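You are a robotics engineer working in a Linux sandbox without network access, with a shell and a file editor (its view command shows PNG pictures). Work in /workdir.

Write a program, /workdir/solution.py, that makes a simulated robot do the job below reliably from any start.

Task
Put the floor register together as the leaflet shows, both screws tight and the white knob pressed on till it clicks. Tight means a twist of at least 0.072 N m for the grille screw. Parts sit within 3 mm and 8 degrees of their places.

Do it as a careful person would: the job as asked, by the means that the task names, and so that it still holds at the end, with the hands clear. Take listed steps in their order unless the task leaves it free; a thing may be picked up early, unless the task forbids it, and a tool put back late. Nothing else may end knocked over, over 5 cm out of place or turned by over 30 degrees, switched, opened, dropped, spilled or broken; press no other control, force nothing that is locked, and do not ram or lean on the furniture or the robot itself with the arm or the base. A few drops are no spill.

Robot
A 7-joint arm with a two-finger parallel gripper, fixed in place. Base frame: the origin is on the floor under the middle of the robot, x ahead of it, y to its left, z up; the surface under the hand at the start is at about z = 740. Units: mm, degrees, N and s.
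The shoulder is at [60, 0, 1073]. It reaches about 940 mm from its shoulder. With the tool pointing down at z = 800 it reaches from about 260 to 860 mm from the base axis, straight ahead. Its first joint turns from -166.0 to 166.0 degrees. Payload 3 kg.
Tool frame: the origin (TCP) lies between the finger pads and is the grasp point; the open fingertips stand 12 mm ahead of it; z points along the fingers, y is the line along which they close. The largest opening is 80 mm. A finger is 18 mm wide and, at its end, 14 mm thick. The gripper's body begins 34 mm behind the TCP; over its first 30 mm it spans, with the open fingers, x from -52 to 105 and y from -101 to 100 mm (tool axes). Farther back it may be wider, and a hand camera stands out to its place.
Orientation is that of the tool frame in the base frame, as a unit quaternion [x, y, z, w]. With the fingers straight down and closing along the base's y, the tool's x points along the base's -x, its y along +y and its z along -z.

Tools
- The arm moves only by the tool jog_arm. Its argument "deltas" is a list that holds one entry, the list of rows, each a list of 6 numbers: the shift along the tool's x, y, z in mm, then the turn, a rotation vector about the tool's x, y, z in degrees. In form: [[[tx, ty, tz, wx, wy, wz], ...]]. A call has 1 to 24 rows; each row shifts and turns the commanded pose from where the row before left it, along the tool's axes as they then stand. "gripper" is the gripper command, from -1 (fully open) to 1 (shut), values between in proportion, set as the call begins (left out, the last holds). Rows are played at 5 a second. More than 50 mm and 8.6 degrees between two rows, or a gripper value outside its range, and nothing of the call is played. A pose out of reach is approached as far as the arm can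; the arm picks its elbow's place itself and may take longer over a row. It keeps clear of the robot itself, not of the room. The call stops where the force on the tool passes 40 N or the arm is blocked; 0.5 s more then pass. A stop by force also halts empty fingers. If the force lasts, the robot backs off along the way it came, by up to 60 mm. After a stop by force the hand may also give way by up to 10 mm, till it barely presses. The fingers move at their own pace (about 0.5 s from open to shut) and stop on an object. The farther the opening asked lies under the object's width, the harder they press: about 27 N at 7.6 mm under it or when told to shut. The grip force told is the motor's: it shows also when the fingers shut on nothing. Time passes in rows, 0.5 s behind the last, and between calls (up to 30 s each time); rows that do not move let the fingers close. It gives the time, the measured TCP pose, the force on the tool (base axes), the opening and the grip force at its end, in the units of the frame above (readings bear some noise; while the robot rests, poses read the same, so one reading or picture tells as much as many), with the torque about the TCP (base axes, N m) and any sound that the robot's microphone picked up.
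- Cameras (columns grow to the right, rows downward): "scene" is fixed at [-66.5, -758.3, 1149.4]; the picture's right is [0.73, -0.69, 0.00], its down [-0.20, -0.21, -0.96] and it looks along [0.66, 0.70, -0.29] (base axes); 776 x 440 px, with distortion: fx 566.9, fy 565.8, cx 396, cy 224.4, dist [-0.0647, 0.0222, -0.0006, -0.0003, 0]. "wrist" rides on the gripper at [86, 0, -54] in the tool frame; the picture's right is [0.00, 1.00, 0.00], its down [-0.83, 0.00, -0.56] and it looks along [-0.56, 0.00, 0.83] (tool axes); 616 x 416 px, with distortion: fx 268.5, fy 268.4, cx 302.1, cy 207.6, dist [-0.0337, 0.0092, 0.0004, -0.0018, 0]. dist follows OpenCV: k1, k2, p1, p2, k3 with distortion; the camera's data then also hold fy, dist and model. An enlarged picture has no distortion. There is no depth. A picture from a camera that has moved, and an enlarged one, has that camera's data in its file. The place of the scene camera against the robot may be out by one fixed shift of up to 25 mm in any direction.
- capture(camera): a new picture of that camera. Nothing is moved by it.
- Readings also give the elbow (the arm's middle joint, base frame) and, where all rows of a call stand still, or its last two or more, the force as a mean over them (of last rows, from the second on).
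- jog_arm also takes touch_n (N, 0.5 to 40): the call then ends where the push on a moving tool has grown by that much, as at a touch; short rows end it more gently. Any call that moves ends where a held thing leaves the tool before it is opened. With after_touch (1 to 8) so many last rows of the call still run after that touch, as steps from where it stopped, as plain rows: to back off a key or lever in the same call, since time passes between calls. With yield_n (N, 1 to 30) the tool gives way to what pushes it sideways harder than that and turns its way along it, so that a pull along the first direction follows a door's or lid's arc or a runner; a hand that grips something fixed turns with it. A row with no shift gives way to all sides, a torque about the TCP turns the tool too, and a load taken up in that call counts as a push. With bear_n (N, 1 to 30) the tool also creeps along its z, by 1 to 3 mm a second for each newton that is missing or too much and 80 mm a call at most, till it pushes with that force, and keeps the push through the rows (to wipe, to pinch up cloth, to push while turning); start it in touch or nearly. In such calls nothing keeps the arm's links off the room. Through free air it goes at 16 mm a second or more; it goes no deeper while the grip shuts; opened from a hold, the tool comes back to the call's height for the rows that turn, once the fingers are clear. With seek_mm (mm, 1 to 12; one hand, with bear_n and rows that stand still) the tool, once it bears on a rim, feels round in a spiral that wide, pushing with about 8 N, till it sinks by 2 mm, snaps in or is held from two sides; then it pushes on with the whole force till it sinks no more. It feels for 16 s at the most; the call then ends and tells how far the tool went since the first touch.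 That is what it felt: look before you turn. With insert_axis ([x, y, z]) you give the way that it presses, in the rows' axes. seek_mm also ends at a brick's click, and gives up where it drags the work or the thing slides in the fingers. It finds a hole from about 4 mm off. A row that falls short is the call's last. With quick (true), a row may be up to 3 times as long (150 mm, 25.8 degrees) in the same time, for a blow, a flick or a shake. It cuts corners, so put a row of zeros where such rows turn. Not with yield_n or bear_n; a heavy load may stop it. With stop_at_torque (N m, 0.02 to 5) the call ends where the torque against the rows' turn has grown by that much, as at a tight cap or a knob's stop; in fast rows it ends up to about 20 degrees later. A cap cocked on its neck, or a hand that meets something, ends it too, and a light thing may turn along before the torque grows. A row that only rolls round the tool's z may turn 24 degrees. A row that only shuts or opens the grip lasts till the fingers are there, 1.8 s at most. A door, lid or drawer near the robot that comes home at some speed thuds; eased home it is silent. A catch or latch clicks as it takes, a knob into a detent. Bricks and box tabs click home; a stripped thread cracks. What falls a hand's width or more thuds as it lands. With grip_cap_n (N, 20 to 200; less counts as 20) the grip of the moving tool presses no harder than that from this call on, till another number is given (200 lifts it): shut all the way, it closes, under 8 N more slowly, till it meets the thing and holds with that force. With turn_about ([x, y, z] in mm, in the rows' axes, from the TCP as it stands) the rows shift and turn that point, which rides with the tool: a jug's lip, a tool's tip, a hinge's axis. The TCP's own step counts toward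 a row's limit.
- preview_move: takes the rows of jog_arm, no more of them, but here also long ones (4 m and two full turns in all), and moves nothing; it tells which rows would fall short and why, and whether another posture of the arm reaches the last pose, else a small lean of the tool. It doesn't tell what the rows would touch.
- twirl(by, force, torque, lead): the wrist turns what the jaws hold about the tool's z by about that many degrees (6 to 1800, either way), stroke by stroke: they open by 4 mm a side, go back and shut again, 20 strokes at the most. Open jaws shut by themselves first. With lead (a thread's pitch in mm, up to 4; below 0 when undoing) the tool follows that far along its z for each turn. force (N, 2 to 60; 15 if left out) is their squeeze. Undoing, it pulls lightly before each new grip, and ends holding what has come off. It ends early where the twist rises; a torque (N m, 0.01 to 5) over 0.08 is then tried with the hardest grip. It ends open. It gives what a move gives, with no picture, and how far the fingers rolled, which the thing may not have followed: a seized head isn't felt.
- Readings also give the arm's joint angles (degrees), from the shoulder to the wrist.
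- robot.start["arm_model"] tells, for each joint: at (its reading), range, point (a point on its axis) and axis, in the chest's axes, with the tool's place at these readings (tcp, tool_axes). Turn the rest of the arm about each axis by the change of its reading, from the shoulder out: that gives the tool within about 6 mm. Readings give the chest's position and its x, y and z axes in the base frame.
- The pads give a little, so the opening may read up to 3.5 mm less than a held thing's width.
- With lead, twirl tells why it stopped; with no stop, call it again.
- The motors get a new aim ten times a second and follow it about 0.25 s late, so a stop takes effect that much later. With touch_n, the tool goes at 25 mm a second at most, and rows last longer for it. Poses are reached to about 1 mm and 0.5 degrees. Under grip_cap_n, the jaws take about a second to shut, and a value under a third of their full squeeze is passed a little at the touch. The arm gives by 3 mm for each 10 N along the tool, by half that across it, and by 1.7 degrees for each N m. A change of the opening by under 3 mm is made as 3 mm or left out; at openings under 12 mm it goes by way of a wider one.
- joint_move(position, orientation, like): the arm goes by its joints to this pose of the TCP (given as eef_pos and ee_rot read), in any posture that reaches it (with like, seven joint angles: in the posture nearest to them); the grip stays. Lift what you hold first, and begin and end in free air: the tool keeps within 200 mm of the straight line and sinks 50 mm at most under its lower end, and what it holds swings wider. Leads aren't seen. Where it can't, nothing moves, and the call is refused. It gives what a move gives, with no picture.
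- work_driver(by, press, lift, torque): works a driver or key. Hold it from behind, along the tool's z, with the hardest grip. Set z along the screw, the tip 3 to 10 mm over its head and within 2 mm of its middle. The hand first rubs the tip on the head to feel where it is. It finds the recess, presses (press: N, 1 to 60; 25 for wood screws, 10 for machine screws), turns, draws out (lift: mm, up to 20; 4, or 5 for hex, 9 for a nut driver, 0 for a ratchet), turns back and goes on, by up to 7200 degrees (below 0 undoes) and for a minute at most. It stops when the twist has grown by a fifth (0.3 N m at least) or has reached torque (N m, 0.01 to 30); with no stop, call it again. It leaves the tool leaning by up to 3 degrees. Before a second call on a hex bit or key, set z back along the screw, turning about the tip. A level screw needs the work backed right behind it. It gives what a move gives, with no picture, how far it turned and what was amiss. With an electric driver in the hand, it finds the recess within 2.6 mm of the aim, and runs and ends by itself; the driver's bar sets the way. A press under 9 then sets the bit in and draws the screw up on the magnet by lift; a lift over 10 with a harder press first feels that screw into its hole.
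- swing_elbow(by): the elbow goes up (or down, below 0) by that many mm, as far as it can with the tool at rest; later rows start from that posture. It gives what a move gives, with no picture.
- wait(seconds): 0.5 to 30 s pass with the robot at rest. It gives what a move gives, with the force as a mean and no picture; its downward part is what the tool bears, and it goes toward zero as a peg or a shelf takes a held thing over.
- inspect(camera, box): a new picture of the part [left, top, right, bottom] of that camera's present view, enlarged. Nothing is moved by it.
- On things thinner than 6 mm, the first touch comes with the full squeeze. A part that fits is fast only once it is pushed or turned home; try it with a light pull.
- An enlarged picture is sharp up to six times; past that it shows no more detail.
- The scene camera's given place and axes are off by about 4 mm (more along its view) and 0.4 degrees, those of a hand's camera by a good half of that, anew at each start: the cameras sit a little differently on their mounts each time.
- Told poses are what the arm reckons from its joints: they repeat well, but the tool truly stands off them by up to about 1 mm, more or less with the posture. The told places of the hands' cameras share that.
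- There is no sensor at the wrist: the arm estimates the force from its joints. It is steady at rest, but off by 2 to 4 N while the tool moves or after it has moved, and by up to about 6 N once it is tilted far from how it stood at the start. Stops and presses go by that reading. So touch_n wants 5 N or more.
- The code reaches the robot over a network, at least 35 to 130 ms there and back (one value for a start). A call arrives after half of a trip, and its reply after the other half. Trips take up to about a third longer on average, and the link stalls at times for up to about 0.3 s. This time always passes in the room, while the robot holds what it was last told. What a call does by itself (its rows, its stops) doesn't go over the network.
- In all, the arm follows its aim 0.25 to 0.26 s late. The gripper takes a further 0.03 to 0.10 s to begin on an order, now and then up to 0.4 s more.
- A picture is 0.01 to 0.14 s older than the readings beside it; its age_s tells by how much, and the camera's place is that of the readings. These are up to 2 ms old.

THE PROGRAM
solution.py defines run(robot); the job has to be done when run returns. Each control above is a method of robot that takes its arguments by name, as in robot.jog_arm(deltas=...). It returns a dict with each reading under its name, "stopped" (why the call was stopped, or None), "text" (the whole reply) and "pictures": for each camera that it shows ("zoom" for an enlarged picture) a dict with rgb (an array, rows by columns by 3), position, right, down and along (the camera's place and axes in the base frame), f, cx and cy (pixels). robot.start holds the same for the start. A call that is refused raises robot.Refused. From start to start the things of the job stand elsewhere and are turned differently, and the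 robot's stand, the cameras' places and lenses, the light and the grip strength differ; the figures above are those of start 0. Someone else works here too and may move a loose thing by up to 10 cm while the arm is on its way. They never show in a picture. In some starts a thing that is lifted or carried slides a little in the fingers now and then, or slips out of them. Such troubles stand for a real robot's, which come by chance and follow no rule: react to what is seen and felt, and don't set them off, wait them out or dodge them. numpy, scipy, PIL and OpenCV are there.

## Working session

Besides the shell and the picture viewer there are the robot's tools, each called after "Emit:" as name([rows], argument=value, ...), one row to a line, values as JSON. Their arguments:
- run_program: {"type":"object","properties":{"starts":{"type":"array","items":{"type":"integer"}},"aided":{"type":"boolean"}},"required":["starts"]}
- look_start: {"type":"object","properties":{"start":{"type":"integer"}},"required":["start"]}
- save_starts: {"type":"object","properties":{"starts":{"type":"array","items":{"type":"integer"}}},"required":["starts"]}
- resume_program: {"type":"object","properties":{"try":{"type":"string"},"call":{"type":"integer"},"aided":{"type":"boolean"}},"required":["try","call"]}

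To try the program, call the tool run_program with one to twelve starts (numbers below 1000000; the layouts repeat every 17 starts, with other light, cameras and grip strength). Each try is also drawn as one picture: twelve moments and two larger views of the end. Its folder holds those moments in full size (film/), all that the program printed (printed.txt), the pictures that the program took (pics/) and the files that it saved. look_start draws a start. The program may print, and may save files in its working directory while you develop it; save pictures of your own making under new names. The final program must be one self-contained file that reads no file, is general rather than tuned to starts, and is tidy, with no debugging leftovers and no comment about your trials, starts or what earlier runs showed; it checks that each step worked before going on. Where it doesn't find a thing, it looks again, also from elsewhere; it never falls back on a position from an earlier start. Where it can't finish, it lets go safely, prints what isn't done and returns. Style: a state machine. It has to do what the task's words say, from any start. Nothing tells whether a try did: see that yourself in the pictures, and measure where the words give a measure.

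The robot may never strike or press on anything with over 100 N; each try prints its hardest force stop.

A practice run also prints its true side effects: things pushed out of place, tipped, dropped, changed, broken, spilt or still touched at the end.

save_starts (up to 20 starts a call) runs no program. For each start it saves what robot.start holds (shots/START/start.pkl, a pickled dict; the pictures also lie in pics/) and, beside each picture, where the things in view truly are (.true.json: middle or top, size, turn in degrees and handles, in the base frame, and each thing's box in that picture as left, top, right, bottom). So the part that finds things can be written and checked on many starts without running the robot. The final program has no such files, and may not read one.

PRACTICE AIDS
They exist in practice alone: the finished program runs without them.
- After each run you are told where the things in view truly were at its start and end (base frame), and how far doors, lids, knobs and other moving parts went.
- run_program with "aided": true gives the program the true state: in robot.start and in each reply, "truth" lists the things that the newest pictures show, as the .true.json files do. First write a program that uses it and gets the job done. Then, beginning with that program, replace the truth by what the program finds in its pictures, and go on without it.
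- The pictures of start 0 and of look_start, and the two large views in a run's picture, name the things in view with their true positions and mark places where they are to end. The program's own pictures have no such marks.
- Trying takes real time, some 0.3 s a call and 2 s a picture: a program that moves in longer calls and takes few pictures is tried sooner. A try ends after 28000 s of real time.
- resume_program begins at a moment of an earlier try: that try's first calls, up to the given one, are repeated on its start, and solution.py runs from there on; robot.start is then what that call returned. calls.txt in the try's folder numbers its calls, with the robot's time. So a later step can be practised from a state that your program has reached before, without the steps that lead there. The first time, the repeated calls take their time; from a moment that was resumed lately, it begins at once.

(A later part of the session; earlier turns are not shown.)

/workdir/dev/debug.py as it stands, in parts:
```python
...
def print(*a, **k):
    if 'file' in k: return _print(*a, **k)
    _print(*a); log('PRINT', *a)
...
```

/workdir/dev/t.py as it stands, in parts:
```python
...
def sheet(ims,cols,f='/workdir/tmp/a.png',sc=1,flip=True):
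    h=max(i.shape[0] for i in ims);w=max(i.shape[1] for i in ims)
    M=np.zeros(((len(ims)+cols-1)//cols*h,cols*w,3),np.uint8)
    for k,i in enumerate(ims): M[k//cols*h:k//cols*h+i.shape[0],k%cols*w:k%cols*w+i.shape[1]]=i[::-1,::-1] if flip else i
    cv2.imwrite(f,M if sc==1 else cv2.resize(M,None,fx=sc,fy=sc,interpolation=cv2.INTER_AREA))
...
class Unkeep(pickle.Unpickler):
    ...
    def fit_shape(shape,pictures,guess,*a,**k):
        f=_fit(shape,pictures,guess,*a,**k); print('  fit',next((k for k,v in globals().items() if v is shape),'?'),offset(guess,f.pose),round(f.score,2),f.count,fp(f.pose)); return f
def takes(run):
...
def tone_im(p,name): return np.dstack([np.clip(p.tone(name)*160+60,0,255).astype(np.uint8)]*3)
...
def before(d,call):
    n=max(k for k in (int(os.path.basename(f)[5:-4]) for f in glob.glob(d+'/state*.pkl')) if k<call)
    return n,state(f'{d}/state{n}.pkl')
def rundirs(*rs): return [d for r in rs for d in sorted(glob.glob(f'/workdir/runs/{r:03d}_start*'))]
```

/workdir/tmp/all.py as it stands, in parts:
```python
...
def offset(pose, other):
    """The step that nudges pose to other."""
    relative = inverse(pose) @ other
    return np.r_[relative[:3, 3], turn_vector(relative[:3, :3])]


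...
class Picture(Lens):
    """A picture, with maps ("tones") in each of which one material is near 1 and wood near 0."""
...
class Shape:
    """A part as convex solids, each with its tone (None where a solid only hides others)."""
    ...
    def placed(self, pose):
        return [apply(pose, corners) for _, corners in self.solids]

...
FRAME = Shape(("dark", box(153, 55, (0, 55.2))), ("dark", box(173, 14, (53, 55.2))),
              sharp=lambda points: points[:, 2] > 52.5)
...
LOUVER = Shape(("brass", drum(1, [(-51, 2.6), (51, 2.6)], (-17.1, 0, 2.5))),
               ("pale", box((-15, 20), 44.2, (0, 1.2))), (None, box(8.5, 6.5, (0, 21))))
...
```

```bash
cd /workdir && cat dev/p7_driver.py dev/p9_run.py
```

```text
    # -- tightening

    def plan_driver(self, driver):
        """(cost, grasp, opening): a grip on the handle with the hand leaning toward the tip."""
        grasps = [(tilt, make_pose(apply(driver.pose, [4, 0, 0]), hand_down(yaw_of(driver.pose) + 180, tilt)))
                  for tilt in (-40, -32, -24, -12)]
        return self.cheapest([(0.3 * (40 + tilt) + (50 - width) / 6, grasp, width) for tilt, grasp in grasps
                              for width in (50, 42) if self.arm.strain(grasp) < 0.9], [driver])

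    def take_driver(self):
        driver = self.need("driver")[0]
        picture = self.view(apply(driver.pose, DRIVER.middle), 230, span=125, width=50)
        self.refit(driver, DRIVER_CAPS, [picture])
        if self.driver_home is None:
            self.driver_home = driver.pose
        plan = self.plan_driver(driver)
        if plan is None:
            raise self.lose(driver, "the driver does not lie handy")
        _, grasp, width = plan
        self.travel(raised(grasp, 60), width)
        self.take_hold(driver, grasp, (28, 36))
        self.centre_hold()
        self.arm.rise(30, step=5)
        return self.align_driver

    def driver_tip(self):
        return apply(self.held.pose, [TIPS["driver"], 0, 0])

    def over(self, point, yaw):
        """The upright hand with the driver's tip at the point."""
        return make_pose(point - hand_down(yaw) @ self.driver_tip(), hand_down(yaw))

    def touch_table(self, hand):
        self.travel(raised(hand, 25))
        if not self.arm.feel(-40 * UP, 5):
            raise Trouble("the driver does not meet the table")

    def align_driver(self):
        """Props the tip on the table and turns the hand until the driver lines up with it."""
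        arm = self.arm
        offers = []
        for spot in self.free_spots():
            edge = max(0, box_gaps(TABLE_TOP, apply(inverse(self.bench.pose), spot)) + 240)
            for aside in (45, 60, 90, 120, -60, -90):
                yaw = heading(spot) + aside
                cost = (np.linalg.norm(spot - arm.pose[:3, 3]) / 150 + abs(aside - 70) / 90 + edge / 40
                        + 6 * arm.strain(self.over(spot, yaw)) + self.chance.uniform(0, 0.5))
                offers.append((cost, self.propped(spot, yaw, 20, 20 + self.slant()), 34, spot, yaw))
        plan = self.cheapest(offers, least_room=20)
        if plan is None:
            raise Trouble("no free place to prop the driver")
        spot, yaw = plan[3:]
        for _ in range(4):
            slant = self.slant()
            if abs(slant) > MOST_SLANT:
                lean = math.copysign(20, slant)
                self.touch_table(self.propped(spot, yaw, lean, lean + slant))
                arm.go(make_pose(arm.aim[:3, 3], hand_down(yaw, lean * 0.93)), turn_step=3)
                self.swivelled(0)
                arm.rise(25, step=5)
            self.touch_table(self.over(spot, yaw))
            self.tip_is_at(spot, UP)
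            arm.rise(45)
            self.measure_bit()
            if abs(self.slant()) <= MOST_SLANT:
                return self.tighten_screw
        raise Trouble("the driver does not line up with the fingers")

    def measure_bit(self):
        """Finds the driver's tip against the table; the handle stays between the pads."""
        hand, length = self.arm.pose, self.driver_tip()[2]
        picture = self.snap(apply(hand, [0, 0, length]), 52)
        fit = best_fit(fit_shape(BIT, [picture], hand @ make_pose([x, 0, length], turn([0, -90, 0])),
                                 (0, 1.5, 1, 0, 0, 0), 1.5, slack=0.3) for x in np.arange(-27, 28, 1.5))
        if fit.score < 0.5:
            raise Trouble("the driver's tip is not in sight")
        tip = apply(inverse(hand), fit.pose[:3, 3])
        self.held.pose = make_pose(tip - TIPS["driver"] * unit(tip), turn([0, -90, 0]) @ turn_onto(
            [1, 0, 0], turn([0, 90, 0]) @ tip))
        log("bit", tip, self.driver_tip(), self.slant())

    def tighten_screw(self):
        arm, x = self.arm, self.nearest(self.loose_heads)
        top = self.loose_heads[x]
        plan = self.cheapest([(abs(aside - 70) / 30, self.over(top, heading(top) + aside), 34,
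                               heading(top) + aside) for aside in range(-30, 151, 20)], least_room=10)
        if plan is None:
            raise Trouble("no room for the driver at the screw")
        yaw = plan[3]
        self.travel(self.over(top + 28 * UP, yaw))
        fit = fit_shape(HEAD, [self.snap(top, 22)], make_pose(top - 2 * UP, turn([0, 90, 0])),
                        (0, 3, 3, 0, 0, 0), 4, DRIVER.placed(arm.pose @ self.held.pose))
        if self.drive(x, fit.pose[:3, 3] + 2 * UP if fit.score > 0.6 else top, yaw):
            del self.loose_heads[x]
        return self.align_driver if self.loose_heads else self.return_driver

    def drive(self, x, top, yaw):
        """Works the driver on the head whose top is there; tells whether the screw is tight."""
        arm = self.arm
        arm.settle(self.over(top + 11 * UP, yaw), (0.6, 0.5, 1.5), touch_n=10)
        arm.feel(-16 * UP, 5)
        log("touch over top", self.tip() - top)
        tight = False
        if abs(self.tip()[2] - top[2] + 1.5) < 3.5:
            arm.settle(self.over(top + 6 * UP, yaw), (0.6, 0.5, 1.5))
            arm.do("work_driver", by=1800, press=10, lift=4, torque=TIGHT)
            log("tip height", self.tip() - self.hole(x))
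            seated = self.hole(x, HEAD_HEIGHT)[2]
            tight = "twist" in str(arm.reply["stopped"]) and self.tip()[2] < seated + 1
            sunk = arm.reply.get("turned", 0) / 360 * THREAD_PITCH
            self.loose_heads[x][2] = max(top[2] - sunk, seated)
        arm.rise(25, step=5)
        arm.unwind()
        return tight

    def lay_driver(self):
        """Props the tip where it lay, and swings the handle down onto the table."""
        arm = self.arm
        tip, yaw = apply(self.home, [TIPS["driver"], 0, 0]), yaw_of(self.home) + 180
        tip[2] = TABLE
        slant = self.slant()
        self.touch_table(self.propped(tip, yaw, -40 - slant, -40))
        arm.go(*[self.propped(tip, yaw, lean, -40)
                 for lean in np.linspace(-40 - slant, -80, 12)], touch_n=25)
        self.swivelled(40)
        arm.feel(-20 * UP, 12)
        self.let_go(44, 60)

    def return_driver(self):
        self.lay_driver()
        picture = self.view(apply(self.home, DRIVER.middle), 230, span=125, width=50)
        fit = fit_shape(DRIVER_CAPS, [picture], self.home, FLAT, 10)
        if fit.score > 0.55 and self.at_home(fit.pose):
            self.bench.add("driver", fit.pose)
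            self.stray = None

    def at_home(self, driver_pose):
        home = driver_pose if self.driver_home is None else self.driver_home
        return (np.linalg.norm(apply(driver_pose, DRIVER.middle) - apply(home, DRIVER.middle)) < 25
                and angle_between(driver_pose[:3, 0], home[:3, 0]) < 15)

    # -- knob

    def plan_knob(self, knob):
        return self.cheapest([(abs(aside - 20) / 60, make_pose(knob.place + 16 * UP, hand_down(
            heading(knob.place) + aside)), 36) for aside in range(-90, 181, 15)], [knob])

    def take_knob(self):
        knob = self.need("knob")[0]
        plan = self.plan_knob(knob)
        if plan is None:
            raise self.lose(knob, "the knob does not stand handy")
        self.travel(raised(plan[1], 65), width=36)
        self.refit(knob, KNOB, [self.close_up(KNOB, knob.pose, 14)], (8, 8, 0, 0, 0, 0), least=0.45)
        self.take_hold(knob, make_pose(knob.place + 16 * UP, plan[1][:3, :3]), (16, 22))
        self.held.pose = make_pose(self.held.pose[:3, 3] * [1, 0, 1], np.diag([-1.0, 1.0, -1.0]))
        self.arm.rise(25)
        return self.set_knob_on

    def set_knob_on(self):
        arm, stem, spread = self.arm, self.bar_seat(0), (0.7, 0.5, 2.5, 0, 1, 0)
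        yaw = min((yaw_of(stem) + aside for aside in (0, 180)),
                  key=lambda yaw: arm.strain(make_pose(stem[:3, 3], hand_down(yaw))))
        self.travel(self.hand_for(flat_pose(*stem[:2, 3], yaw, TABLE + 100)))
        for miss in (0, 0, 1.5, -1.5, 3, -3):
            arm.go(self.hand_for(flat_pose(*stem[:2, 3], yaw, TABLE + 92)), step=6)
            picture = self.snap(apply(stem, [0, 0, 68]), 36)
            self.check_hold(KNOB_FOOT, picture, spread, 4, 0.55)
            fit = fit_shape(STEM, [picture], self.bar_seat(0), (1.5, 1, 0, 0, 0, 0), 4)
            if fit.score > 0.4:
                stem = fit.pose
            place = apply(stem, [miss, 0, STEM_TOP - BAR_LEVEL])
            arm.settle(self.hand_for(flat_pose(*place[:2], yaw, place[2] + 5)), (0.5, 0.5, 1))
            arm.feel(-15 * UP, 8, step=1)
            log("knob", self.tip() - place)
            if self.tip()[2] < place[2] - 4:
                break
            self.tip_is_at(place, UP)
            spread = (2.5, 0.5, 0.3, 0, 1, 0)
        else:
            raise Trouble("the knob does not go onto the stem")
        self.let_go(36, 30)
        return self.press_knob

    def press_knob(self):
        """Presses the knob home with the shut fingertips, harder each time, until it clicks."""
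        arm, place = self.arm, self.stray.place
        home = make_pose([*place[:2], TABLE + KNOB_LEVEL + KNOB_HEIGHT + TIP_REACH],
                         hand_down(heading(place) + wrap(yaw_of(self.frame) - heading(place) - 45, 180) + 45))
        self.travel(raised(home, 30), width=0)
        for force, step in ((28, 1.2), (38, 1.2), (40, 3)):
            arm.settle(raised(home, 11), (0.7, 0.7, 1.5), touch_n=12)
            arm.feel(-28 * UP, force, step)
            arm.go(raised(home, 14), step=5)
            if any("snap" in sound for sound in arm.sounds):
                self.note_fitted("knob", flat_pose(*place[:2], 0, TABLE + KNOB_LEVEL))
                return
        raise Trouble("the knob does not click")

    def finish(self):
        """Takes the hand well clear of the register."""
        self.face(self.in_frame(0, PLATE)[:3, 3], 300, yaw_of(self.bench.pose) + 90, 60, 60)
        self.done.add("job")

    # -- things that fell, were moved or lie awkwardly

    def note_fitted(self, kind, seat):
        self.stray = None
        if kind == "louver":
            self.fitted[round(offset(self.frame, seat)[0])] = self.bench.add("fitted louver", seat)
        else:
            self.bench.add(kind, seat)
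            self.done.add(kind)

    def seat_of(self, thing):
        """The seat that a louver, the tie bar or the grille lies in, or None."""
        seats = {"louver": [self.in_frame(x, LEDGE) for x in self.empty_slots()],
                 "tie bar": [self.bar_seat(0), self.bar_seat(180)],
                 "grille": [self.grille_seat(0), self.grille_seat(180)]}.get(thing.kind, [])
        limits = {"louver": (3.5, 3.5, 4, 4, 14, 3), "tie bar": (2.8, 3, 2.8, 12, 1.2, 1.2),
                  "grille": (2.8, 2.8, 2.5, 1.5, 0.8, 1)}
        return next((seat for seat in seats
                     if np.all(np.abs(offset(seat, thing.pose)) < limits[thing.kind])), None)

    def lies_handy(self, thing):
        """Whether the thing's own step can take it as it lies; if so its pose is made level."""
        kind, pose = thing.kind, thing.pose
        level = pose[2, 3] if kind == "tie bar" and pose[2, 3] < TABLE + 8 else TABLE
        usual = nudged(flat_pose(*pose[:2, 3], yaw_of(pose), level),
                       DRIVER_LIE if kind == "driver" else np.zeros(6))
        miss = np.abs(offset(usual, pose)[2:5])
        if np.any(miss > (3.5, 2.5, 1.2) if kind == "grille" else miss > (3.5, 8, 5)):
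            return False
        thing.pose = usual
        if kind == "driver" and not self.loose_heads:
            return self.at_home(usual)
        plan = {"louver": self.plan_louver, "tie bar": self.plan_bar, "grille": self.plan_grille,
                "driver": self.plan_driver, "knob": self.plan_knob}[kind]
        return self.bench.all("frame")[0].distance(thing.place[None]) > 0 and plan(thing) is not None

    def find_stray(self):
        thing, kind = self.stray, self.stray.kind
        if kind == "screw" and self.grille is not None:
            for x in self.empty_holes:
                if np.linalg.norm((self.hole(x) - thing.place)[:2]) < 12:
                    top = self.measure_head(self.hole(x))
                    if top is not None:
                        return self.note_screw(x, top)
        pose = self.search(kind, thing.place)
        if pose is None:
            self.stray = None
            raise Trouble(f"the {kind} is nowhere in sight")
        thing.pose = pose
        if self.seat_of(thing) is not None:
            return self.note_fitted(kind, self.seat_of(thing))
        if kind == "knob" and np.linalg.norm(offset(self.in_frame(0, KNOB_LEVEL + 3), pose)[:3] / [3.5, 3.5, 5]) < 1:
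            return self.press_knob
        if kind != "screw" and not self.lies_handy(thing):
            return self.take_stray
        self.bench.add(kind, thing.pose)
        self.stray = None
        return None

    def take_stray(self):
        thing = self.stray
        plan = self.plan_rescue(thing)
        if plan is None:
            raise Trouble(f"the {thing.kind} lies where the fingers cannot reach it")
        _, hand, opening, thing.pose, grip = plan
        self.bench.things.append(thing)
        try:
            self.travel(raised(hand, 50), opening)
        finally:
            self.bench.forget(thing)
        grounded = apply(hand, np.concatenate(fingertips(opening)))[:, 2].min() < TABLE + 1
        self.pinch(thing, hand, (max(grip.width - 4.5, 0.4), grip.width + 3.5), sink=2.5 * grounded)
        self.centre_hold(grip.point, grip.across)
        self.arm.rise(25, step=4)
        return self.lay_stray

    def lay_stray(self):
        wishes, holds = [], [make_pose([0, 0, 18], hand_down(side)) for side in (0, 180)]
        if self.held.kind == "driver":
            holds = [make_pose([4, 0, 16], hand_down(180, -40))]
            wishes = [] if self.at_home(self.home) else [self.driver_home]
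        self.put_down(self.plan_bed(wishes, holds))

    # -- the state machine

    def next_task(self):
        """The step with which the empty hand goes on; None when nothing is left."""
        if self.bench is None:
            return self.find_frame
        for due, step in (
                (not self.bench.all("leaflet"), self.look_round),
                (self.stray, self.find_stray),
                (self.empty_slots(), self.take_louver),
                ("tie bar" not in self.done, self.check_louvers),
                ("grille" not in self.done, self.check_bar),
                (len(self.empty_holes) == len(HOLES), self.check_grille),
                (any(self.proud(x) > 3.6 for x in self.loose_heads), self.run_in_screw),
                (self.empty_holes, self.take_screw),
                (self.loose_heads, self.take_driver),
                ("knob" not in self.done, self.take_knob),
                ("job" not in self.done, self.finish)):
            if due:
                return step
        return None

    def progress(self):
        return (len(self.fitted), len(self.done), len(self.empty_holes), len(self.loose_heads),
                self.stray.kind if self.stray else None)

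    def undone(self):
        left = [f"{len(self.empty_slots())} louvers"] * bool(self.empty_slots())
        left += [f"the {kind}" for kind in ("tie bar", "grille", "knob") if kind not in self.done]
        left += [f"{len(self.empty_holes)} screws to put in"] * bool(self.empty_holes)
        left += [f"{len(self.loose_heads)} screws to tighten"] * bool(self.loose_heads)
        return left + ([f"the {self.stray.kind} to find or put in its place"] if self.stray else [])

    def put_back(self):
        if self.held.kind == "driver" and abs(self.slant()) < 60:
            self.lay_driver()
        elif self.held.kind == "screw":
            self.put_down(self.screw_bed())
        else:
            self.put_down(self.home)

    def recover(self, put_back):
        """Frees the hand after a setback, and notes whether it still holds its thing."""
        arm = self.arm
        for _ in range(3):
            try:
                arm.rest()
                arm.aim = arm.pose
                if self.held and not self.widths[0] < arm.width < self.widths[1]:
                    self.held, self.stray = None, Thing(self.held.kind, arm.pose @ self.held.pose)
                if not self.held and arm.width > 2 and arm.reply["finger_force"] > 5:
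                    arm.grip(arm.width + 12)
                if arm.height < 250:
                    arm.rise(25 if self.held else 50, step=6)
                if self.held and put_back:
                    self.put_back()
                return
            except (Trouble, self.robot.Refused) as trouble:
                print(f"recover: {trouble}")

    def work(self, step):
        """Runs the steps. After trouble a step with a thing in hand is tried once more."""
        visits = collections.Counter()
        while step:
            stage, carrying = (step.__name__, self.progress()), bool(self.held)
            visits[stage] += 1
            if visits[stage] > MOST_VISITS:
                self.recover(put_back=True)
                return
            try:
                step = step() or self.next_task()
            except (Trouble, self.robot.Refused) as trouble:
                print(f"{step.__name__}: {trouble}")
                self.recover(put_back=not carrying or visits[stage] % 2 == 0)
                if not self.held:
                    step = self.next_task()
                elif not carrying:
                    step = self.lay_stray


def run(robot):
    job = Job(robot)
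    job.work(job.find_frame)
    if job.undone():
        print("Not done:", ", ".join(job.undone()))
```

```bash
cd /workdir && cat dev/debug.py dev/t.py dev/build.py dev/ed.py dev/lg.sh dev/ev.sh dev/fits.py; ls runs; df -h . | tail -1; nproc
```

```text
# ======== dev only
import io, os, pickle, base64, time, sys, traceback
np.set_printoptions(precision=2, suppress=True, linewidth=200)
DBG = dict(n=0, calls=0, t=0, truth={}, pics=0)
INJECT = {}
INJ = dict(held=None, left=None, rng=np.random.default_rng(int(time.time() * 1000) % 1000003))
def inject(f, kw):
    job = DBG.get('job'); held = job and job.held
    if not held or not INJECT: return None
    if held is not INJ['held']:
        p, most, far = INJECT.get(held.kind, (0, 0, 0))
        INJ.update(held=held, left=INJ['rng'].uniform(15, far) if most > 0 and INJ['rng'].random() < p else None)
    if INJ['left'] is None or 'touch_n' in kw or 'gripper' in kw: return None
    rows = kw['deltas'][0]; run = np.cumsum(np.linalg.norm(np.array(rows)[:, :3], axis=1))
    if run[-1] < INJ['left']: INJ['left'] -= run[-1]; return None
    f(deltas=[rows[:int(np.argmax(run >= INJ['left'])) + 1]]); INJ['left'] = None
    p, most, far = INJECT[held.kind]; INJECT[held.kind] = (p, most - 1, far)
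    f(deltas=[[[0] * 6] * 3], gripper=1 - (job.arm.width + 14) / 40); r = f(deltas=[[[0] * 6] * 3], gripper=1.0); DBG['calls'] += 2
    return dict(r, stopped='the held thing left the tool (injected)')
class Spy:
    def __init__(s, r): s.r = r; s.start = r.start; s.Refused = r.Refused
    def __getattr__(s, name):
        f = getattr(s.r, name)
        def call(**kw):
            r = (inject(f, kw) if name == 'jog_arm' else None) or f(**kw); DBG['calls'] += 1; DBG['t'] = r.get('time_s', DBG['t'])
            if name in ('capture', 'inspect'): DBG['pics'] += 1
            if r.get('truth'): DBG['truth'] = r['truth']
            if r.get('stopped') or r.get('heard') or name in ('twirl', 'work_driver'):
                log('   ', name, {k: v for k, v in kw.items() if k != 'deltas'}, '->', r.get('stopped'), r.get('heard') or '', np.array(r['eef_pos']), 'F', np.array(r['ft_force']), 'w', r['grip_width'], r['text'].split('time_s')[0][:400] + ' ... ' + ' | '.join(l for l in r['text'].split('\n')[1:] if l.split(':')[0] not in ('eef_pos', 'ee_rot', 'ft_force', 'grip_width', 'elbow', 'chest position', 'chest axes')) if name != 'jog_arm' else '')
            return r
        return call
LOG = open('log.txt', 'w')
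def log(*a):
    print(f"[{DBG['calls']} {DBG['t']:.0f}s]", *a, file=LOG, flush=True)
_print = print
def print(*a, **k):
    if 'file' in k: return _print(*a, **k)
    _print(*a); log('PRINT', *a)
_fit = fit_shape
PENDING = {}
def report_fit(who, f, shape, pictures, guess, hiders):
    name = next((k for k, v in globals().items() if v is shape), '?')
    DBG['n'] += 1
    log(f"  fit#{DBG['n']} {name} {who} d", offset(guess, f.pose), f'score {f.score:.2f} n {f.count} at', f.pose[:3, 3], f'{yaw_of(f.pose):.1f}')
    if who not in ('find', 'find_leaflet', '<listcomp>'):
        ims = []
        for p in pictures:
            im = np.clip(np.exp(p.logs) - 6, 0, 255); im = (255 * (im / 255) ** 0.7).astype(np.uint8)[:, :, ::-1].copy()
            for tone, pts, px, n in shape.outline(p, f.pose, list(hiders)):
                for q in px: im[int(round(q[1])), int(round(q[0]))] = (0, 255, 0)
            ims.append(cv2.resize(im[::-1, ::-1], (616, 416)) if abs(im.shape[0] - 416) > 3 else np.pad(im[::-1, ::-1], ((0, 4), (0, 4), (0, 0)))[:416, :616])
        cv2.imwrite(f"fit{DBG['n']:03d}_{name}.jpg", np.hstack(ims), [1, 92])
def fit_shape(shape, pictures, guess, spread, reach, hiders=(), slack=0.4):
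    f = _fit(shape, pictures, guess, spread, reach, hiders, slack); who = sys._getframe(1).f_code.co_name
    if who in QUIET: PENDING[id(f)] = (f, shape, pictures, guess, hiders)
    else: report_fit(who, f, shape, pictures, guess, hiders)
    return f
_best = best_fit
def best_fit(fits):
    fits = list(fits); f = _best(fits)
    who = sys._getframe(1).f_code.co_name; hit = [v for v in PENDING.values() if v[0].pose is f.pose]
    if who == 'locate_knob' and PENDING: hit = [(f._replace(pose=nudged(f.pose, [0, 0, -9, 0, 0, 0])), KNOB_BODY, [v[2][0] for v in list(PENDING.values())[:3]], f.pose, ())]
    if hit: report_fit(who + str([round(float(g), 2) for g in sorted([g.score for g in fits], reverse=True)[:5]]), *hit[0])
    PENDING.clear(); return f
QUIET = ('<genexpr>', 'fit_long', 'locate_knob')
_settle = Arm.settle
def settle(s, goal, *a, **k):
    c = DBG['calls']; _settle(s, goal, *a, **k); log('   settle', DBG['calls'] - c, 'miss', offset(s.pose, goal), 'aim', offset(s.pose, s.aim)[:3], 'j', np.array(s.reply['joint angles']).round())
Arm.settle = settle
_feel = Arm.feel
def feel(s, shift, *a, **k):
    r = _feel(s, shift, *a, **k); log('   feel', np.array(shift), r, 'h', round(s.height, 2), 'aim', offset(s.pose, s.aim)[:3], 'F', s.reply['ft_force']); return r
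Arm.feel = feel
_grip = Arm.grip
def grip(s, w):
    r = _grip(s, w); log('   grip', w, '->', r, s.reply['finger_force']); return r
Arm.grip = grip
_check = Hands.check_hold
def check_hold(s, *a, **k):
    _check(s, *a, **k); log('   held', s.held.kind, s.held.pose[:3, 3], 'x', s.held.pose[:3, 0] * 57.3, 'y', s.held.pose[:3, 1] * 57.3)
Hands.check_hold = check_hold
_loc = Job.locate_screw
def locate_screw(s, place):
    r = _loc(s, place); log('   locate', apply(inverse(s.bench.pose), place), '->', None if r is None else (apply(inverse(s.bench.pose), r[:3, 3]), r[:3, 0])); return r
Job.locate_screw = locate_screw
_search = Hands.search
def search(s, kind, place):
    r = _search(s, kind, place); B = inverse(s.bench.pose)
    log('SEARCH', kind, apply(B, place), '->', None if r is None else (apply(B, r[:3, 3]), 'x', (B @ r)[:3, 0], 'z', (B @ r)[:3, 2]),
        [(apply(B, t.get('centre', t.get('top'))), t.get('yaw')) for t in DBG['truth'] if kind in t['name'] and np.linalg.norm((np.array(t.get('centre', t.get('top'))) - (place if r is None else r[:3, 3]))[:2]) < 120]); return r
Hands.search = search
_survey = Hands.survey
def survey(s):
    _survey(s); log('SURVEY', [(t.kind, *apply(inverse(s.bench.pose), t.place)[:2].round().astype(int).tolist(), round(wrap(yaw_of(t.pose) - yaw_of(s.bench.pose)))) for t in s.bench.things[2:]])
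Hands.survey = survey
class Keep(pickle.Pickler):
    def persistent_id(s, o): return (id(o), o.kind, o.pose.tolist()) if isinstance(o, Thing) else None
class Unkeep(pickle.Unpickler):
    def persistent_load(s, p): return vars(s).setdefault('things', {}).setdefault(p[0], Thing(p[1], np.array(p[2])))
def snapshot(job, name):
    cam = {k: v for k, v in vars(job.camera).items() if k not in ('robot', 'arm')}
    cam['shot'] = {k: (v if k != 'rgb' else v.shape) for k, v in cam['shot'].items()}
    st = {k: v for k, v in vars(job).items() if k not in ('robot', 'arm', 'camera', 'bench')}
    bench = job.bench and (job.bench.pose, job.bench.things)
    with open(f"state{DBG['calls']}.pkl", 'wb') as f:
        Keep(f).dump(dict(step=name, cam=cam, st=st, bench=bench, aim=job.arm.aim, shoulder=job.arm.shoulder, calls=DBG['calls'], new=1))
def wrap_step(name):
    f = getattr(Job, name)
    def step(job):
        log('STEP', name); DBG['step'] = name; DBG['job'] = job; snapshot(job, name)
        try: return f(job)
        except Trouble as e: log('TROUBLE', name, e); raise
    step.__name__ = name; setattr(Job, name, step)
for _n in STEP_NAMES:
    if hasattr(Job, _n): wrap_step(_n)
_run = run
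def restore(robot, S):
    job = Job.__new__(Job); job.robot = robot
    job.arm = Arm.__new__(Arm); job.arm.robot = robot; job.arm.sounds = []; job.arm.take(robot.start); job.arm.aim = S['aim']; job.arm.shoulder = S['shoulder']; job.arm.wrist_range = (-209, 119)
    job.camera = Camera.__new__(Camera); vars(job.camera).update(S['cam'], robot=robot, arm=job.arm); job.camera.shot['rgb'] = np.zeros(job.camera.shot['rgb'], np.uint8)
    vars(job).update(FRESH); vars(job).update(S['st'])
    job.bench = Bench(S['bench'][0]); job.bench.things = S['bench'][1]
    DBG['calls'] = S['calls']
    return job
def run(robot):
    robot = Spy(robot); t0 = time.time()
    try:
        if RESUME:
            S = Unkeep(io.BytesIO(base64.b64decode(RESUME))).load(); job = restore(robot, S)
            if 'experiment' in globals(): experiment(job)
            else: job.work(getattr(job, S['step'])); print('undone', job.undone())
        else: _run(robot)
    except Exception:
        log(traceback.format_exc()); _print(traceback.format_exc()[-900:])
    _print(f"calls {DBG['calls']} pics {DBG['pics']} sim {DBG['t']:.0f}s real {time.time() - t0:.0f}s cpu {time.process_time():.0f}s")
_take = Camera.take
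TAKES = []
def take(s, *a, **k):
    p = _take(s, *a, **k)
    TAKES.append(dict(call=DBG['calls'], pose=p.pose, tint=p.tint, hiders=p.hiders, hand=s.arm.pose, width=s.arm.width, mount=s.mount, who=sys._getframe(1).f_code.co_name, step=DBG.get('step')))
    pickle.dump(TAKES, open('takes.pkl', 'wb')); return p
Camera.take = take
"""offline harness"""
import pickle,glob,json,os,sys,time
import numpy as np
np.set_printoptions(precision=2,suppress=True,linewidth=170)
open('/workdir/tmp/all.py','w').write(''.join(open(_f).read() for _f in sorted(glob.glob('/workdir/dev/p[0-9]_*.py')))); exec(compile(open('/workdir/tmp/all.py').read(),'/workdir/tmp/all.py','exec'))
def told_cam(c): return make_pose(c['position'],Rotation.from_matrix(np.stack([c['right'],c['down'],c['along']],1)).as_matrix())
def data(s):
    d=pickle.load(open(f'/workdir/runs/019_start{s}/data.pkl','rb'))
    for l in d['log']:
        l['shot']=dict(l['cam'],rgb=cv2.imdecode(l['jpg'],1)); l['hand']=make_pose(l['eef'],Rotation.from_quat(l['rot']).as_matrix())
    return d
def loadshot(f):
    c=json.load(open(f.replace('.png','.json'))); c['rgb']=cv2.imread(f)[:,:,::-1].copy(); return c
def draw(pic,rgb,shape,pose,im=None,col=(0,255,0),sc=1,hiders=()):
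    if im is None: im=cv2.resize(rgb[:,:,::-1],None,fx=sc,fy=sc,interpolation=cv2.INTER_CUBIC)
    for tone,pts,px,n in shape.outline(pic,pose,list(hiders)):
        for p in (px+.5)*sc-.5: im[int(round(p[1])),int(round(p[0]))]=col
    return im
def sheet(ims,cols,f='/workdir/tmp/a.png',sc=1,flip=True):
    h=max(i.shape[0] for i in ims);w=max(i.shape[1] for i in ims)
    M=np.zeros(((len(ims)+cols-1)//cols*h,cols*w,3),np.uint8)
    for k,i in enumerate(ims): M[k//cols*h:k//cols*h+i.shape[0],k%cols*w:k%cols*w+i.shape[1]]=i[::-1,::-1] if flip else i
    cv2.imwrite(f,M if sc==1 else cv2.resize(M,None,fx=sc,fy=sc,interpolation=cv2.INTER_AREA))
def fp(p): return np.r_[p[:3,3],yaw_of(p)]
def calibrate(shot,mount,width):
    tips=Shape(*[('dark',apply(inverse(mount),t)) for t in fingertips(width)],sharp=lambda p:(lambda q:(abs(q[:,1])<width/2+8)&(q[:,2]>-6))(apply(mount,p)))
    p=Picture(shot,np.eye(4)); f=fit_shape(tips,[p],np.eye(4),(3,3,4,0,0,.3),3,slack=.25)
    return mount@inverse(f.pose),f,p,tips
def prep(s):
    d=data(s); L=d['log']; M0=inverse(L[0]['hand'])@told_cam(L[0]['cam'])
    l=[l for l in L if l['tag']=='tile'][0]; M,f,_,_=calibrate(l['shot'],M0,l['width'])
    F=[t for t in d['truth'] if t['name']=='register frame'][0]; F0=flat_pose(*F['centre'][:2],F['yaw'])
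    for l in L: l['pic']=Picture(l['shot'],l['hand']@M,hiders=[apply(l['hand'],c) for c in finger_solids(l['width'])])
    p=L[1]['pic']; g=apply(F0,np.stack(np.meshgrid(np.arange(-450,450,10.),np.arange(-250,100,10.),[0]),-1).reshape(-1,3)); px=p.project(g); px=px[p.shows(px)]
    tint=[float(np.median(sample(h,px))) for h in p.hues()]
    for l in L: l['pic'].tint=tint
    d['F']=F0; d['M']=M; d['tag']=lambda t:[l for l in L if l['tag']==t]; d['T']=lambda n:[t for t in d['truth'] if t['name']==n]
    return d
NOM=make_pose([86,0,-54],np.array([[0,1,0],[-.8273,0,-.5618],[-.5618,0,.8273]]).T)
class Unkeep(pickle.Unpickler):
    def persistent_load(s, p): return vars(s).setdefault('things', {}).setdefault(p[0], Thing(p[1], np.array(p[2])))
def state(f):
    S=Unkeep(open(f,'rb')).load()
    if S['bench'] is None: return None
    job=Job.__new__(Job); vars(job).update(fitted={},heads={},stray=None,chance=np.random.default_rng(0)); vars(job).update(S['st']); job.bench=Bench(S['bench'][0])
    if S.get('new'): job.bench.things=S['bench'][1]
    else:
        vars(job).pop('empty_slots',None); job.bench.things=[Thing(*t) for t in S['bench'][1]]; job.held=S['held'] and Thing(*S['held'])
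    job.arm=Arm.__new__(Arm); job.arm.aim=job.arm.pose=S['aim']; job.arm.shoulder=S['shoulder']; job.arm.width=30
    job.camera=Camera.__new__(Camera); vars(job.camera).update(S['cam']); return job
def pic(job,f,w):
    c=loadshot(f); hand=told_cam(c)@inverse(NOM); return Picture(c,hand@job.camera.mount,job.camera.tint,[apply(hand,q) for q in finger_solids(w)])
def show(job): print([(t.kind,*apply(inverse(job.bench.pose),t.place)[:2].round().astype(int).tolist(),round(wrap(yaw_of(t.pose)-yaw_of(job.bench.pose)))) for t in job.bench.things[2:]])
_fit=fit_shape
def verbose():
    global fit_shape
    def fit_shape(shape,pictures,guess,*a,**k):
        f=_fit(shape,pictures,guess,*a,**k); print('  fit',next((k for k,v in globals().items() if v is shape),'?'),offset(guess,f.pose),round(f.score,2),f.count,fp(f.pose)); return f
def takes(run):
    run=glob.glob(f'/workdir/runs/{run:03d}_*')[0] if isinstance(run,int) else run
    T=pickle.load(open(run+'/takes.pkl','rb')); out=[]
    files=[f for f in sorted(glob.glob(run+'/pics/*.png'),key=lambda f:int(os.path.basename(f).split('_')[0])) if 'scene' not in f and not os.path.basename(f).startswith('000')]
    for t,f in zip(T,files[-len(T):]):
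        c=loadshot(f); p=Picture(c,t['pose'],t['tint'],t['hiders']); p.rgb=c['rgb']; p.file=f
        for k in ('call','hand','width','mount','who','step'): setattr(p,k,t[k])
        out.append(p)
    return out
def truth(start):
    seen={}
    for f in glob.glob(f'/workdir/shots/{start%17}/pics/*.true.json'):
        j=json.load(open(f)); j=j if isinstance(j,list) else j.get('things',j)
        for t in j: seen[(t['name'],tuple(np.round(t.get('centre',t.get('top')))))]=t
    return list(seen.values())
def tone_im(p,name): return np.dstack([np.clip(p.tone(name)*160+60,0,255).astype(np.uint8)]*3)
def measure(make,x0,cases,spread=FLAT,reach=3,rounds=4,slack=.4,prior=2.0,hiders=()):
    """cases: (pictures, pose). Alternates pose fits and a joint linear step on the dimensions."""
    x=np.array(x0,float); poses=[c[1] for c in cases]; free=np.flatnonzero(spread); n=len(x)
    for r in range(rounds):
        shape=make(*x); H=np.eye(n)/prior**2; g=(np.array(x0)-x)/prior**2; scores=[]
        for i,(pics,_) in enumerate(cases):
            f=_fit(shape,pics,poses[i],spread,reach,hiders,slack); poses[i]=pose=f.pose; scores.append(round(f.score,2)); J=[];R=[];W=[]
            for p in pics:
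                sc=p.pixels_per_mm(apply(pose,shape.middle)); placed=shape.placed(pose)
                idx=[k for k,(t,_) in enumerate(shape.solids) if t]
                for tone,pts,px,nm in shape.outline(p,pose,list(hiders)):
                    k=min(idx,key=lambda k:np.abs(depth_in(p.hull(placed[k])[0],p.flatten(apply(pose,pts)))).mean())
                    gaps,falls=find_edges(p.tone(tone),px,nm,max(2,1.5*sc),1.5); fl=p.flatten(apply(pose,pts)); d0=depth_in(p.hull(placed[k])[0],fl)
                    cols=[(depth_in(p.hull(make(*(x+.05*np.eye(n)[j])).placed(pose)[k])[0],fl)-d0)*p.focal[0]/.05/sc for j in range(n)]
                    cols+=[((p.project(apply(nudged(pose,.01*np.eye(6)[j]),pts))-px)*nm).sum(1)*100/sc for j in free]
                    J.append(np.stack(cols,1)); R.append(gaps/sc); W.append(np.clip(falls/.3-.2,0,1)/(1+(gaps/sc/.8)**2)**2)
            J,R,W=map(np.concatenate,(J,R,W)); A=(J.T*W)@J; b=J.T@(W*R); D=np.linalg.inv(A[n:,n:]+np.diag(np.array(spread,float)[free]**-2))
            H+=A[:n,:n]-A[:n,n:]@D@A[n:,:n]; g+=b[:n]-A[:n,n:]@D@b[n:]
        x+=np.linalg.solve(H,g); print(r,x,scores)
    return x,poses
def collected():
    out=[]
    for d in sorted(glob.glob('/workdir/runs/04[23]_start*')):
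        s=int(d.split('start')[1])
        if s==124: continue
        job=state(sorted(glob.glob(d+'/state*.pkl'),key=lambda f:int(f.split('state')[1][:-4]))[-1]) if len(glob.glob(d+'/state*.pkl'))>1 else None
        out.append((s,d))
    return out
def lastjob(d): return state(sorted(glob.glob(d+'/state*.pkl'),key=lambda f:int(f.split('state')[1][:-4]))[-1])
ALL={}
def things(s):
    if not ALL:
        for k in range(17): ALL[k]=truth(k)
        for f in glob.glob('/workdir/runs/04[23]_start*/truth.pkl'): ALL[int(f.split('start')[1].split('/')[0])%17]+=pickle.load(open(f,'rb'))
        for k in range(17):
            try: ALL[k]+=pickle.load(open(f'/workdir/runs/019_start{k}/data.pkl','rb'))['truth']
            except Exception: pass
            u=[]
            for t in ALL[k]:
                if 'centre' in t and not any(v['name']==t['name'] and np.linalg.norm(np.subtract(v['centre'],t['centre']))<15 for v in u): u.append(t)
            ALL[k]=u
    return ALL[s%17]
def before(d,call):
    n=max(k for k in (int(os.path.basename(f)[5:-4]) for f in glob.glob(d+'/state*.pkl')) if k<call)
    return n,state(f'{d}/state{n}.pkl')
def rundirs(*rs): return [d for r in rs for d in sorted(glob.glob(f'/workdir/runs/{r:03d}_start*'))]
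"""build.py final | dev [statefile [experiment.py]]"""
import glob,sys,base64
src=''.join(open(f).read() for f in sorted(glob.glob('/workdir/dev/p[0-9]_*.py')))
if sys.argv[1]=='dev':
    res=base64.b64encode(open(sys.argv[2],'rb').read()).decode() if len(sys.argv)>2 and sys.argv[2]!='-' else ''
    src+='\nSTEP_NAMES="find_frame look_round take_louver seat_louver check_louvers take_bar seat_bar check_bar clear_screws take_grille seat_grille check_grille take_screw insert_screw run_in_screw take_driver align_driver tighten_screw return_driver take_knob set_knob_on press_knob finish find_stray take_stray lay_stray".split()\nRESUME=%r\nFRESH=dict(driver_home=None,loose_heads={},slot=None)\n'%res+open('/workdir/dev/debug.py').read()
    if len(sys.argv)>3: src+='\n'+open(sys.argv[3]).read()
open('/workdir/solution.py','w').write(src); compile(src,'s','exec'); print(len(src.split('\n')),'lines')
import glob
def rep(old,new,count=1):
    hits=[f for f in sorted(glob.glob('/workdir/dev/p[0-9]_*.py'))+['/workdir/dev/debug.py'] if old in open(f).read()]
    assert len(hits)==1,(len(hits),old[:80])
    s=open(hits[0]).read(); assert count==0 or s.count(old)==count,(s.count(old),old[:80])
    open(hits[0],'w').write(s.replace(old,new))
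def between(start,end,new):
    hits=[f for f in sorted(glob.glob('/workdir/dev/p[0-9]_*.py')) if start in open(f).read()]
    assert len(hits)==1,(len(hits),start)
    s=open(hits[0]).read(); i=s.index(start); j=s.index(end,i+1) if end else len(s)
    open(hits[0],'w').write(s[:i]+new+s[j:])
#!/bin/bash
# lg.sh run[:start] [pattern]
r=${1%%:*}; s=''; [[ $1 == *:* ]] && s=start${1##*:}
d=$(ls -d /workdir/runs/$(printf %03d $r)_${s:-*} | head -1)
grep -v "find d\|find_leaflet d" $d/log.txt | cut -c1-${W:-200} | sed 's/  */ /g; s/\[ /[/g; s/the force on the tool changed by as much as was asked; the commanded pose now lies on the row.s line, as far along as the tool got/touch/' | grep "${2:-.}"
#!/bin/bash
# events of a batch
for d in /workdir/runs/$(printf %03d $1)_start${2:-*}; do s=${d##*start}; echo "== $s"; W=300 /workdir/dev/lg.sh $1:$s | grep "left the tool\|passed its limit\|thud\|STEP\|TROUBLE\|Traceback\|Error" | awk '/STEP/{st=$4;next} /PRINT/{next} /TROUBLE.*arm stopped/{next} {print st, $0}' | sed 's/the commanded pose is now the measured one//; s/(the readings are from after the stop)//; s/jog_arm//; s/the force on the tool passed its limit at/LIMIT/; s/the held thing left the tool/LEFT/; s/stopped in//; s/ TROUBLE [a-z_]*//; s/  */ /g' | head -${N:-9} | cut -c1-${C:-140}; done
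import cv2,numpy as np,glob,sys
ims=[]
r,_,s=sys.argv[1].partition(':'); d=f'/workdir/runs/{int(r):03d}_'+(f'start{s}' if s else '*')
for n in sys.argv[2:]:
    im=cv2.imread(glob.glob(f'{d}/fit{int(n):03d}*')[0]); ims.append(im.copy()); cv2.putText(ims[-1],n,(5,20),0,.7,(255,0,255),2)
h=max(i.shape[0] for i in ims);w=max(i.shape[1] for i in ims); cols=min(len(ims),2 if w<1000 else 1)
M=np.zeros(((len(ims)+cols-1)//cols*h,cols*w,3),np.uint8)
for k,i in enumerate(ims): M[k//cols*h:k//cols*h+i.shape[0],k%cols*w:k%cols*w+i.shape[1]]=i
cv2.imwrite('/workdir/tmp/a.png',M)
002_start1
003_start0
004_start0
005_start0
006_start0
007_start0
008_start0
009_start0
010_start0
011_start0
012_start0
013_start0
014_start0
015_start0
016_start0
017_start0
018_start0
019_start1
019_start11
019_start14
019_start3
019_start5
019_start9
020_start1
021_start1
022_start1
023_start1
024_start1
025_start1
026_start1
027_start1
028_start1
029_start1
030_start1
031_start1
032_start1
033_start1
034_start1
035_start1
036_start1
037_start1
038_start1
039_start1
040_start1
041_start102
041_start104
041_start105
042_start119
042_start120
042_start121
042_start122
042_start123
042_start124
042_start125
042_start126
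042_start127
042_start128
042_start129
042_start130
043_start131
043_start132
043_start133
043_start134
043_start135
043_start141
044_start136
044_start137
044_start138
044_start139
044_start140
044_start142
044_start143
044_start144
044_start145
044_start146
044_start147
044_start158
045_start138
045_start140
045_start142
046_start148
046_start149
046_start150
046_start151
046_start152
046_start153
046_start154
046_start155
046_start156
046_start157
046_start159
046_start160
047_start152
/dev/vda        252G  3.8G   78G   5% /
2
```

```bash
cd /workdir && cp -r dev dev_bak4 && N=14 C=170 dev/ev.sh 46; for s in 148 149 150 151 152 153 154 155 156 157 159 160; do tail -1 runs/046_start$s/printed.txt; done
```

```text
== 148
seat_louver [127 202s] the louver does not go down into its notches
seat_louver [153 231s] the louver does not go down into its notches
find_stray [190 294s] no free way for the hand
find_stray [220 347s] no free way for the hand
find_stray [278 448s] no free way for the hand
find_stray [308 501s] no free way for the hand
find_stray [366 601s] no free way for the hand
find_stray [433 722s] no free way for the hand
find_stray [491 827s] no free way for the hand
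find_stray [549 929s] no free way for the hand
take_louver [714 1224s] the louver is not where it was
take_stray [743 1280s] the fingers missed the louver
take_stray [789 1369s] the fingers missed the louver
find_stray [965 1694s] no free way for the hand
== 149
insert_screw [329 578s] {} -> row 7: LEFT; [569.8 344.8 792.3] F [1.2 0.7 -0.6] w 0.0 
== 150
seat_bar [192 337s] the tie bar does not sit in the fingers as it should
seat_bar [198 345s] the tie bar does not sit in the fingers as it should
clear_screws [281 498s] the fingers missed the screw
== 151
== 152
take_louver [42 81s] the arm did not reach its pose
take_louver [45 87s] the arm did not reach its pose
take_louver [50 95s] the arm did not reach its pose
take_louver [57 103s] the arm did not reach its pose
take_louver [63 110s] the arm did not reach its pose
take_louver [65 113s] the arm did not reach its pose
take_louver [67 115s] the arm did not reach its pose
take_louver [69 117s] the arm did not reach its pose
take_louver [71 119s] the arm did not reach its pose
== 153
== 154
seat_grille [276 496s] {} -> row 13: LEFT; [433.3 62.2 855.2] F [-1.9 0.8 1.2] w 0.0 
take_stray [299 539s] something is in the way of the grille
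take_stray [376 685s] something is in the way of the grille
take_stray [454 840s] something is in the way of the grille
take_screw [593 1109s] {'touch_n': 6} -> row 11: LIMIT 40 N ; [419.2 -169.4 752.4] F [-0.8 1.4 -1.8] w 18.0 
insert_screw [676 1250s] the screw does not go into its hole
insert_screw [702 1287s] the screw's hole is not in sight
take_screw [783 1545s] the screw is not where it was
set_knob_on [943 2136s] {} -> row 24: LEFT; [442.9 -54.5 849.8] F [-0.7 0.6 -0.3] w 0.0 
== 155
take_louver [23 43s] the louver is not where it was
seat_louver [126 228s] {} -> row 8: LEFT; [367.2 480.5 782.6] F [-0.8 -1.5 0.1] w 0.0 
seat_louver [156 282s] {} -> row 6: LEFT; [414.4 279.2 820.3] F [-1.3 -1.3 0.2] w 0.0 
align_driver [525 1136s] {} -> row 12: LEFT; [370.3 -162.9 935.1] F [-2.5 -1.5 -0.4] w 0.0 
tighten_screw [581 1300s] {} -> row 8: LEFT; [555. 332.6 1019. ] F [-1.7 -0.1 -0.7] w 0.0 
take_driver [637 1403s] the driver is not where it was
== 156
take_screw [413 824s] {'touch_n': 6} -> row 10: LIMIT 40 N ; [420.8 -110.1 755.1] F [-1.6 -0.6 0.9] w 17.6 
take_driver [551 1172s] the arm did not reach its pose
take_knob [618 1426s] the knob does not stand handy
== 157
take_louver [124 211s] {} -> row 5: LEFT; [386.8 514.3 782.5] F [-1.2 -0.6 -0.3] w 0.0 
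clear_screws [265 451s] {} -> row 11: LEFT; [481.6 -306.9 786.1] F [0.2 -4.5 0. ] w 0.0 
take_grille [319 545s] {} -> row 7: LEFT; [415.9 12.7 774.2] F [0.2 -0.3 -1.1] w 0.0 
take_screw [372 636s] the screw is not where it was
take_screw [392 670s] the screw is not where it was
take_screw [436 738s] the screw is not where it was
take_screw [462 784s] the screw is not where it was
take_screw [511 870s] the fingers missed the screw
take_screw [549 933s] the screw is not where it was
take_screw [587 996s] the screw is not where it was
take_screw [625 1060s] the screw is not where it was
take_screw [660 1120s] the screw is not where it was
== 159
take_screw [273 473s] {'touch_n': 6} -> row 11: LIMIT 40 N ; [414.9 -204.6 754.2] F [1.5 1.5 -0.6] w 20.8 
take_driver [396 909s] the driver does not lie handy
== 160
take_louver [69 122s] the louver is not where it was
take_driver [419 923s] the driver does not lie handy
take_knob [619 1420s] the knob does not stand handy
calls 1356 pics 333 sim 2322s real 1718s cpu 202s
calls 659 pics 98 sim 1559s real 1886s cpu 31s
calls 407 pics 78 sim 740s real 644s cpu 25s
calls 479 pics 69 sim 1150s real 1507s cpu 22s
calls 73 pics 9 sim 122s real 109s cpu 10s
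calls 536 pics 76 sim 1281s real 1605s cpu 24s
calls 1042 pics 205 sim 2335s real 2461s cpu 74s
calls 727 pics 126 sim 1642s real 1789s cpu 35s
calls 734 pics 121 sim 1635s real 1906s cpu 52s
calls 685 pics 163 sim 1166s real 880s cpu 34s
calls 628 pics 100 sim 1517s real 1990s cpu 28s
calls 686 pics 116 sim 1554s real 1844s cpu 35s
```

```bash
cd /workdir && cat > tmp/t1.py <<'E'
exec(open('/workdir/dev/t.py').read())
_tone=Picture.tone
def tone(s,name):
    if name=='black':
        if name not in s.tones: s.tones[name]=(s.tone('dark')-np.clip(cv2.GaussianBlur(s.tone('copper'),(0,0),1),0,1)*np.clip(s.tone('dark'),0,1)).astype(np.float32)
        return s.tones[name]
    return _tone(s,name)
Picture.tone=tone
FB=Shape(*[('black',c) for _,c in FRAME.solids],sharp=FRAME.sharp)
ims=[]
for d in rundirs(46):
    T=[p for p in takes(d) if p.step=='seat_louver' and p.who=='seat_louver']
    print(d[-8:])
    for p in T[:12]:
        n,job=before(d,p.call); hid=LOUVER.placed(p.hand@job.held.pose)
        o=[]
        for sh,sp in ((FRAME,(0,2,2,0,.3,.2)),(FRAME,(0,2,.1,0,.3,.2)),(FB,(0,2,2,0,.3,.2)),(FB,(0,2,.3,0,.3,.2))):
            f=fit_shape(sh,[p],job.frame,sp,3,hid,.6); m=offset(job.frame,f.pose); o+=[m[1],m[2],f.score]
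        o=np.array(o).reshape(4,3)
        if np.ptp(o[:,0])>.3 or abs(o[0,1])>1 or p is T[0]: print(' ',p.call,*o)
        if '148' in d and p.call>105 and len(ims)<3: ims+=[p.rgb[:,:,::-1],tone_im(p,'dark'),tone_im(p,'black')]
sheet(ims,2)
E
python3 tmp/t1.py
```

```text
start148
  32 [-0.49 -0.02  0.83] [-0.49 -0.    0.83] [-0.18 -0.43  0.93] [-0.2  -0.19  0.93]
  100 [ 0.54 -2.18  0.7 ] [-0.93  0.    0.55] [-0.79 -0.2   1.  ] [-0.79 -0.19  1.  ]
  105 [ 0.25 -2.17  0.59] [-1.23  0.01  0.52] [-1.09 -0.19  0.96] [-1.09 -0.18  0.96]
  111 [ 0.46 -2.21  0.6 ] [-1.05  0.01  0.48] [-0.86 -0.27  0.95] [-0.86 -0.26  0.95]
  120 [ 0.42 -1.88  0.6 ] [-0.93  0.02  0.5 ] [-0.92  0.02  0.9 ] [-0.92  0.02  0.9 ]
  133 [ 0.74 -2.09  0.69] [-0.7   0.01  0.52] [-0.57 -0.17  0.99] [-0.57 -0.16  0.99]
  138 [ 0.58 -2.18  0.64] [-0.92  0.01  0.52] [-0.71 -0.28  1.  ] [-0.72 -0.27  1.  ]
  144 [ 0.52 -2.15  0.63] [-0.99  0.01  0.52] [-0.8  -0.27  0.99] [-0.8  -0.26  0.99]
  150 [ 0.54 -1.98  0.64] [-0.85  0.01  0.52] [-0.77 -0.09  1.  ] [-0.77 -0.08  1.  ]
  658 [-0.99 -0.51  0.55] [-1.31 -0.    0.54] [-0.95 -0.56  1.  ] [-0.95 -0.53  1.  ]
start149
  32 [0.55 0.1  1.  ] [0.55 0.01 1.  ] [0.54 0.09 1.  ] [0.54 0.04 1.  ]
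start150
  32 [ 0.03 -0.33  0.7 ] [-0.09 -0.01  0.7 ] [ 0.14 -0.54  1.  ] [ 0.16 -0.24  1.  ]
start151
  32 [0.77 0.08 1.  ] [0.77 0.01 1.  ] [0.77 0.07 1.  ] [0.78 0.03 1.  ]
start152
  32 [0.96 0.2  1.  ] [0.97 0.02 1.  ] [0.96 0.16 0.98] [0.96 0.07 0.98]
start153
  32 [1.59 0.11 0.67] [1.64 0.   0.67] [1.66 0.01 0.98] [1.66 0.   0.98]
start154
  35 [1.09 0.23 1.  ] [1.1  0.02 1.  ] [1.09 0.21 1.  ] [1.1  0.09 1.  ]
start155
  57 [ 0.   -0.55  0.96] [-0.02 -0.04  0.96] [-0.   -0.56  0.94] [-0.01 -0.25  0.93]
start156
  47 [ 0.8  -0.17  0.86] [ 0.77 -0.01  0.86] [ 0.75 -0.12  0.94] [ 0.74 -0.05  0.94]
start157
  35 [0.54 0.25 0.96] [0.54 0.02 0.96] [0.54 0.24 1.  ] [0.54 0.11 1.  ]
start159
  34 [1.06 0.16 0.68] [1.13 0.01 0.68] [0.98 0.25 1.  ] [0.99 0.11 1.  ]
start160
  32 [0.66 0.18 0.89] [0.68 0.07 0.9 ] [0.69 0.17 0.94] [0.69 0.15 0.95]
```

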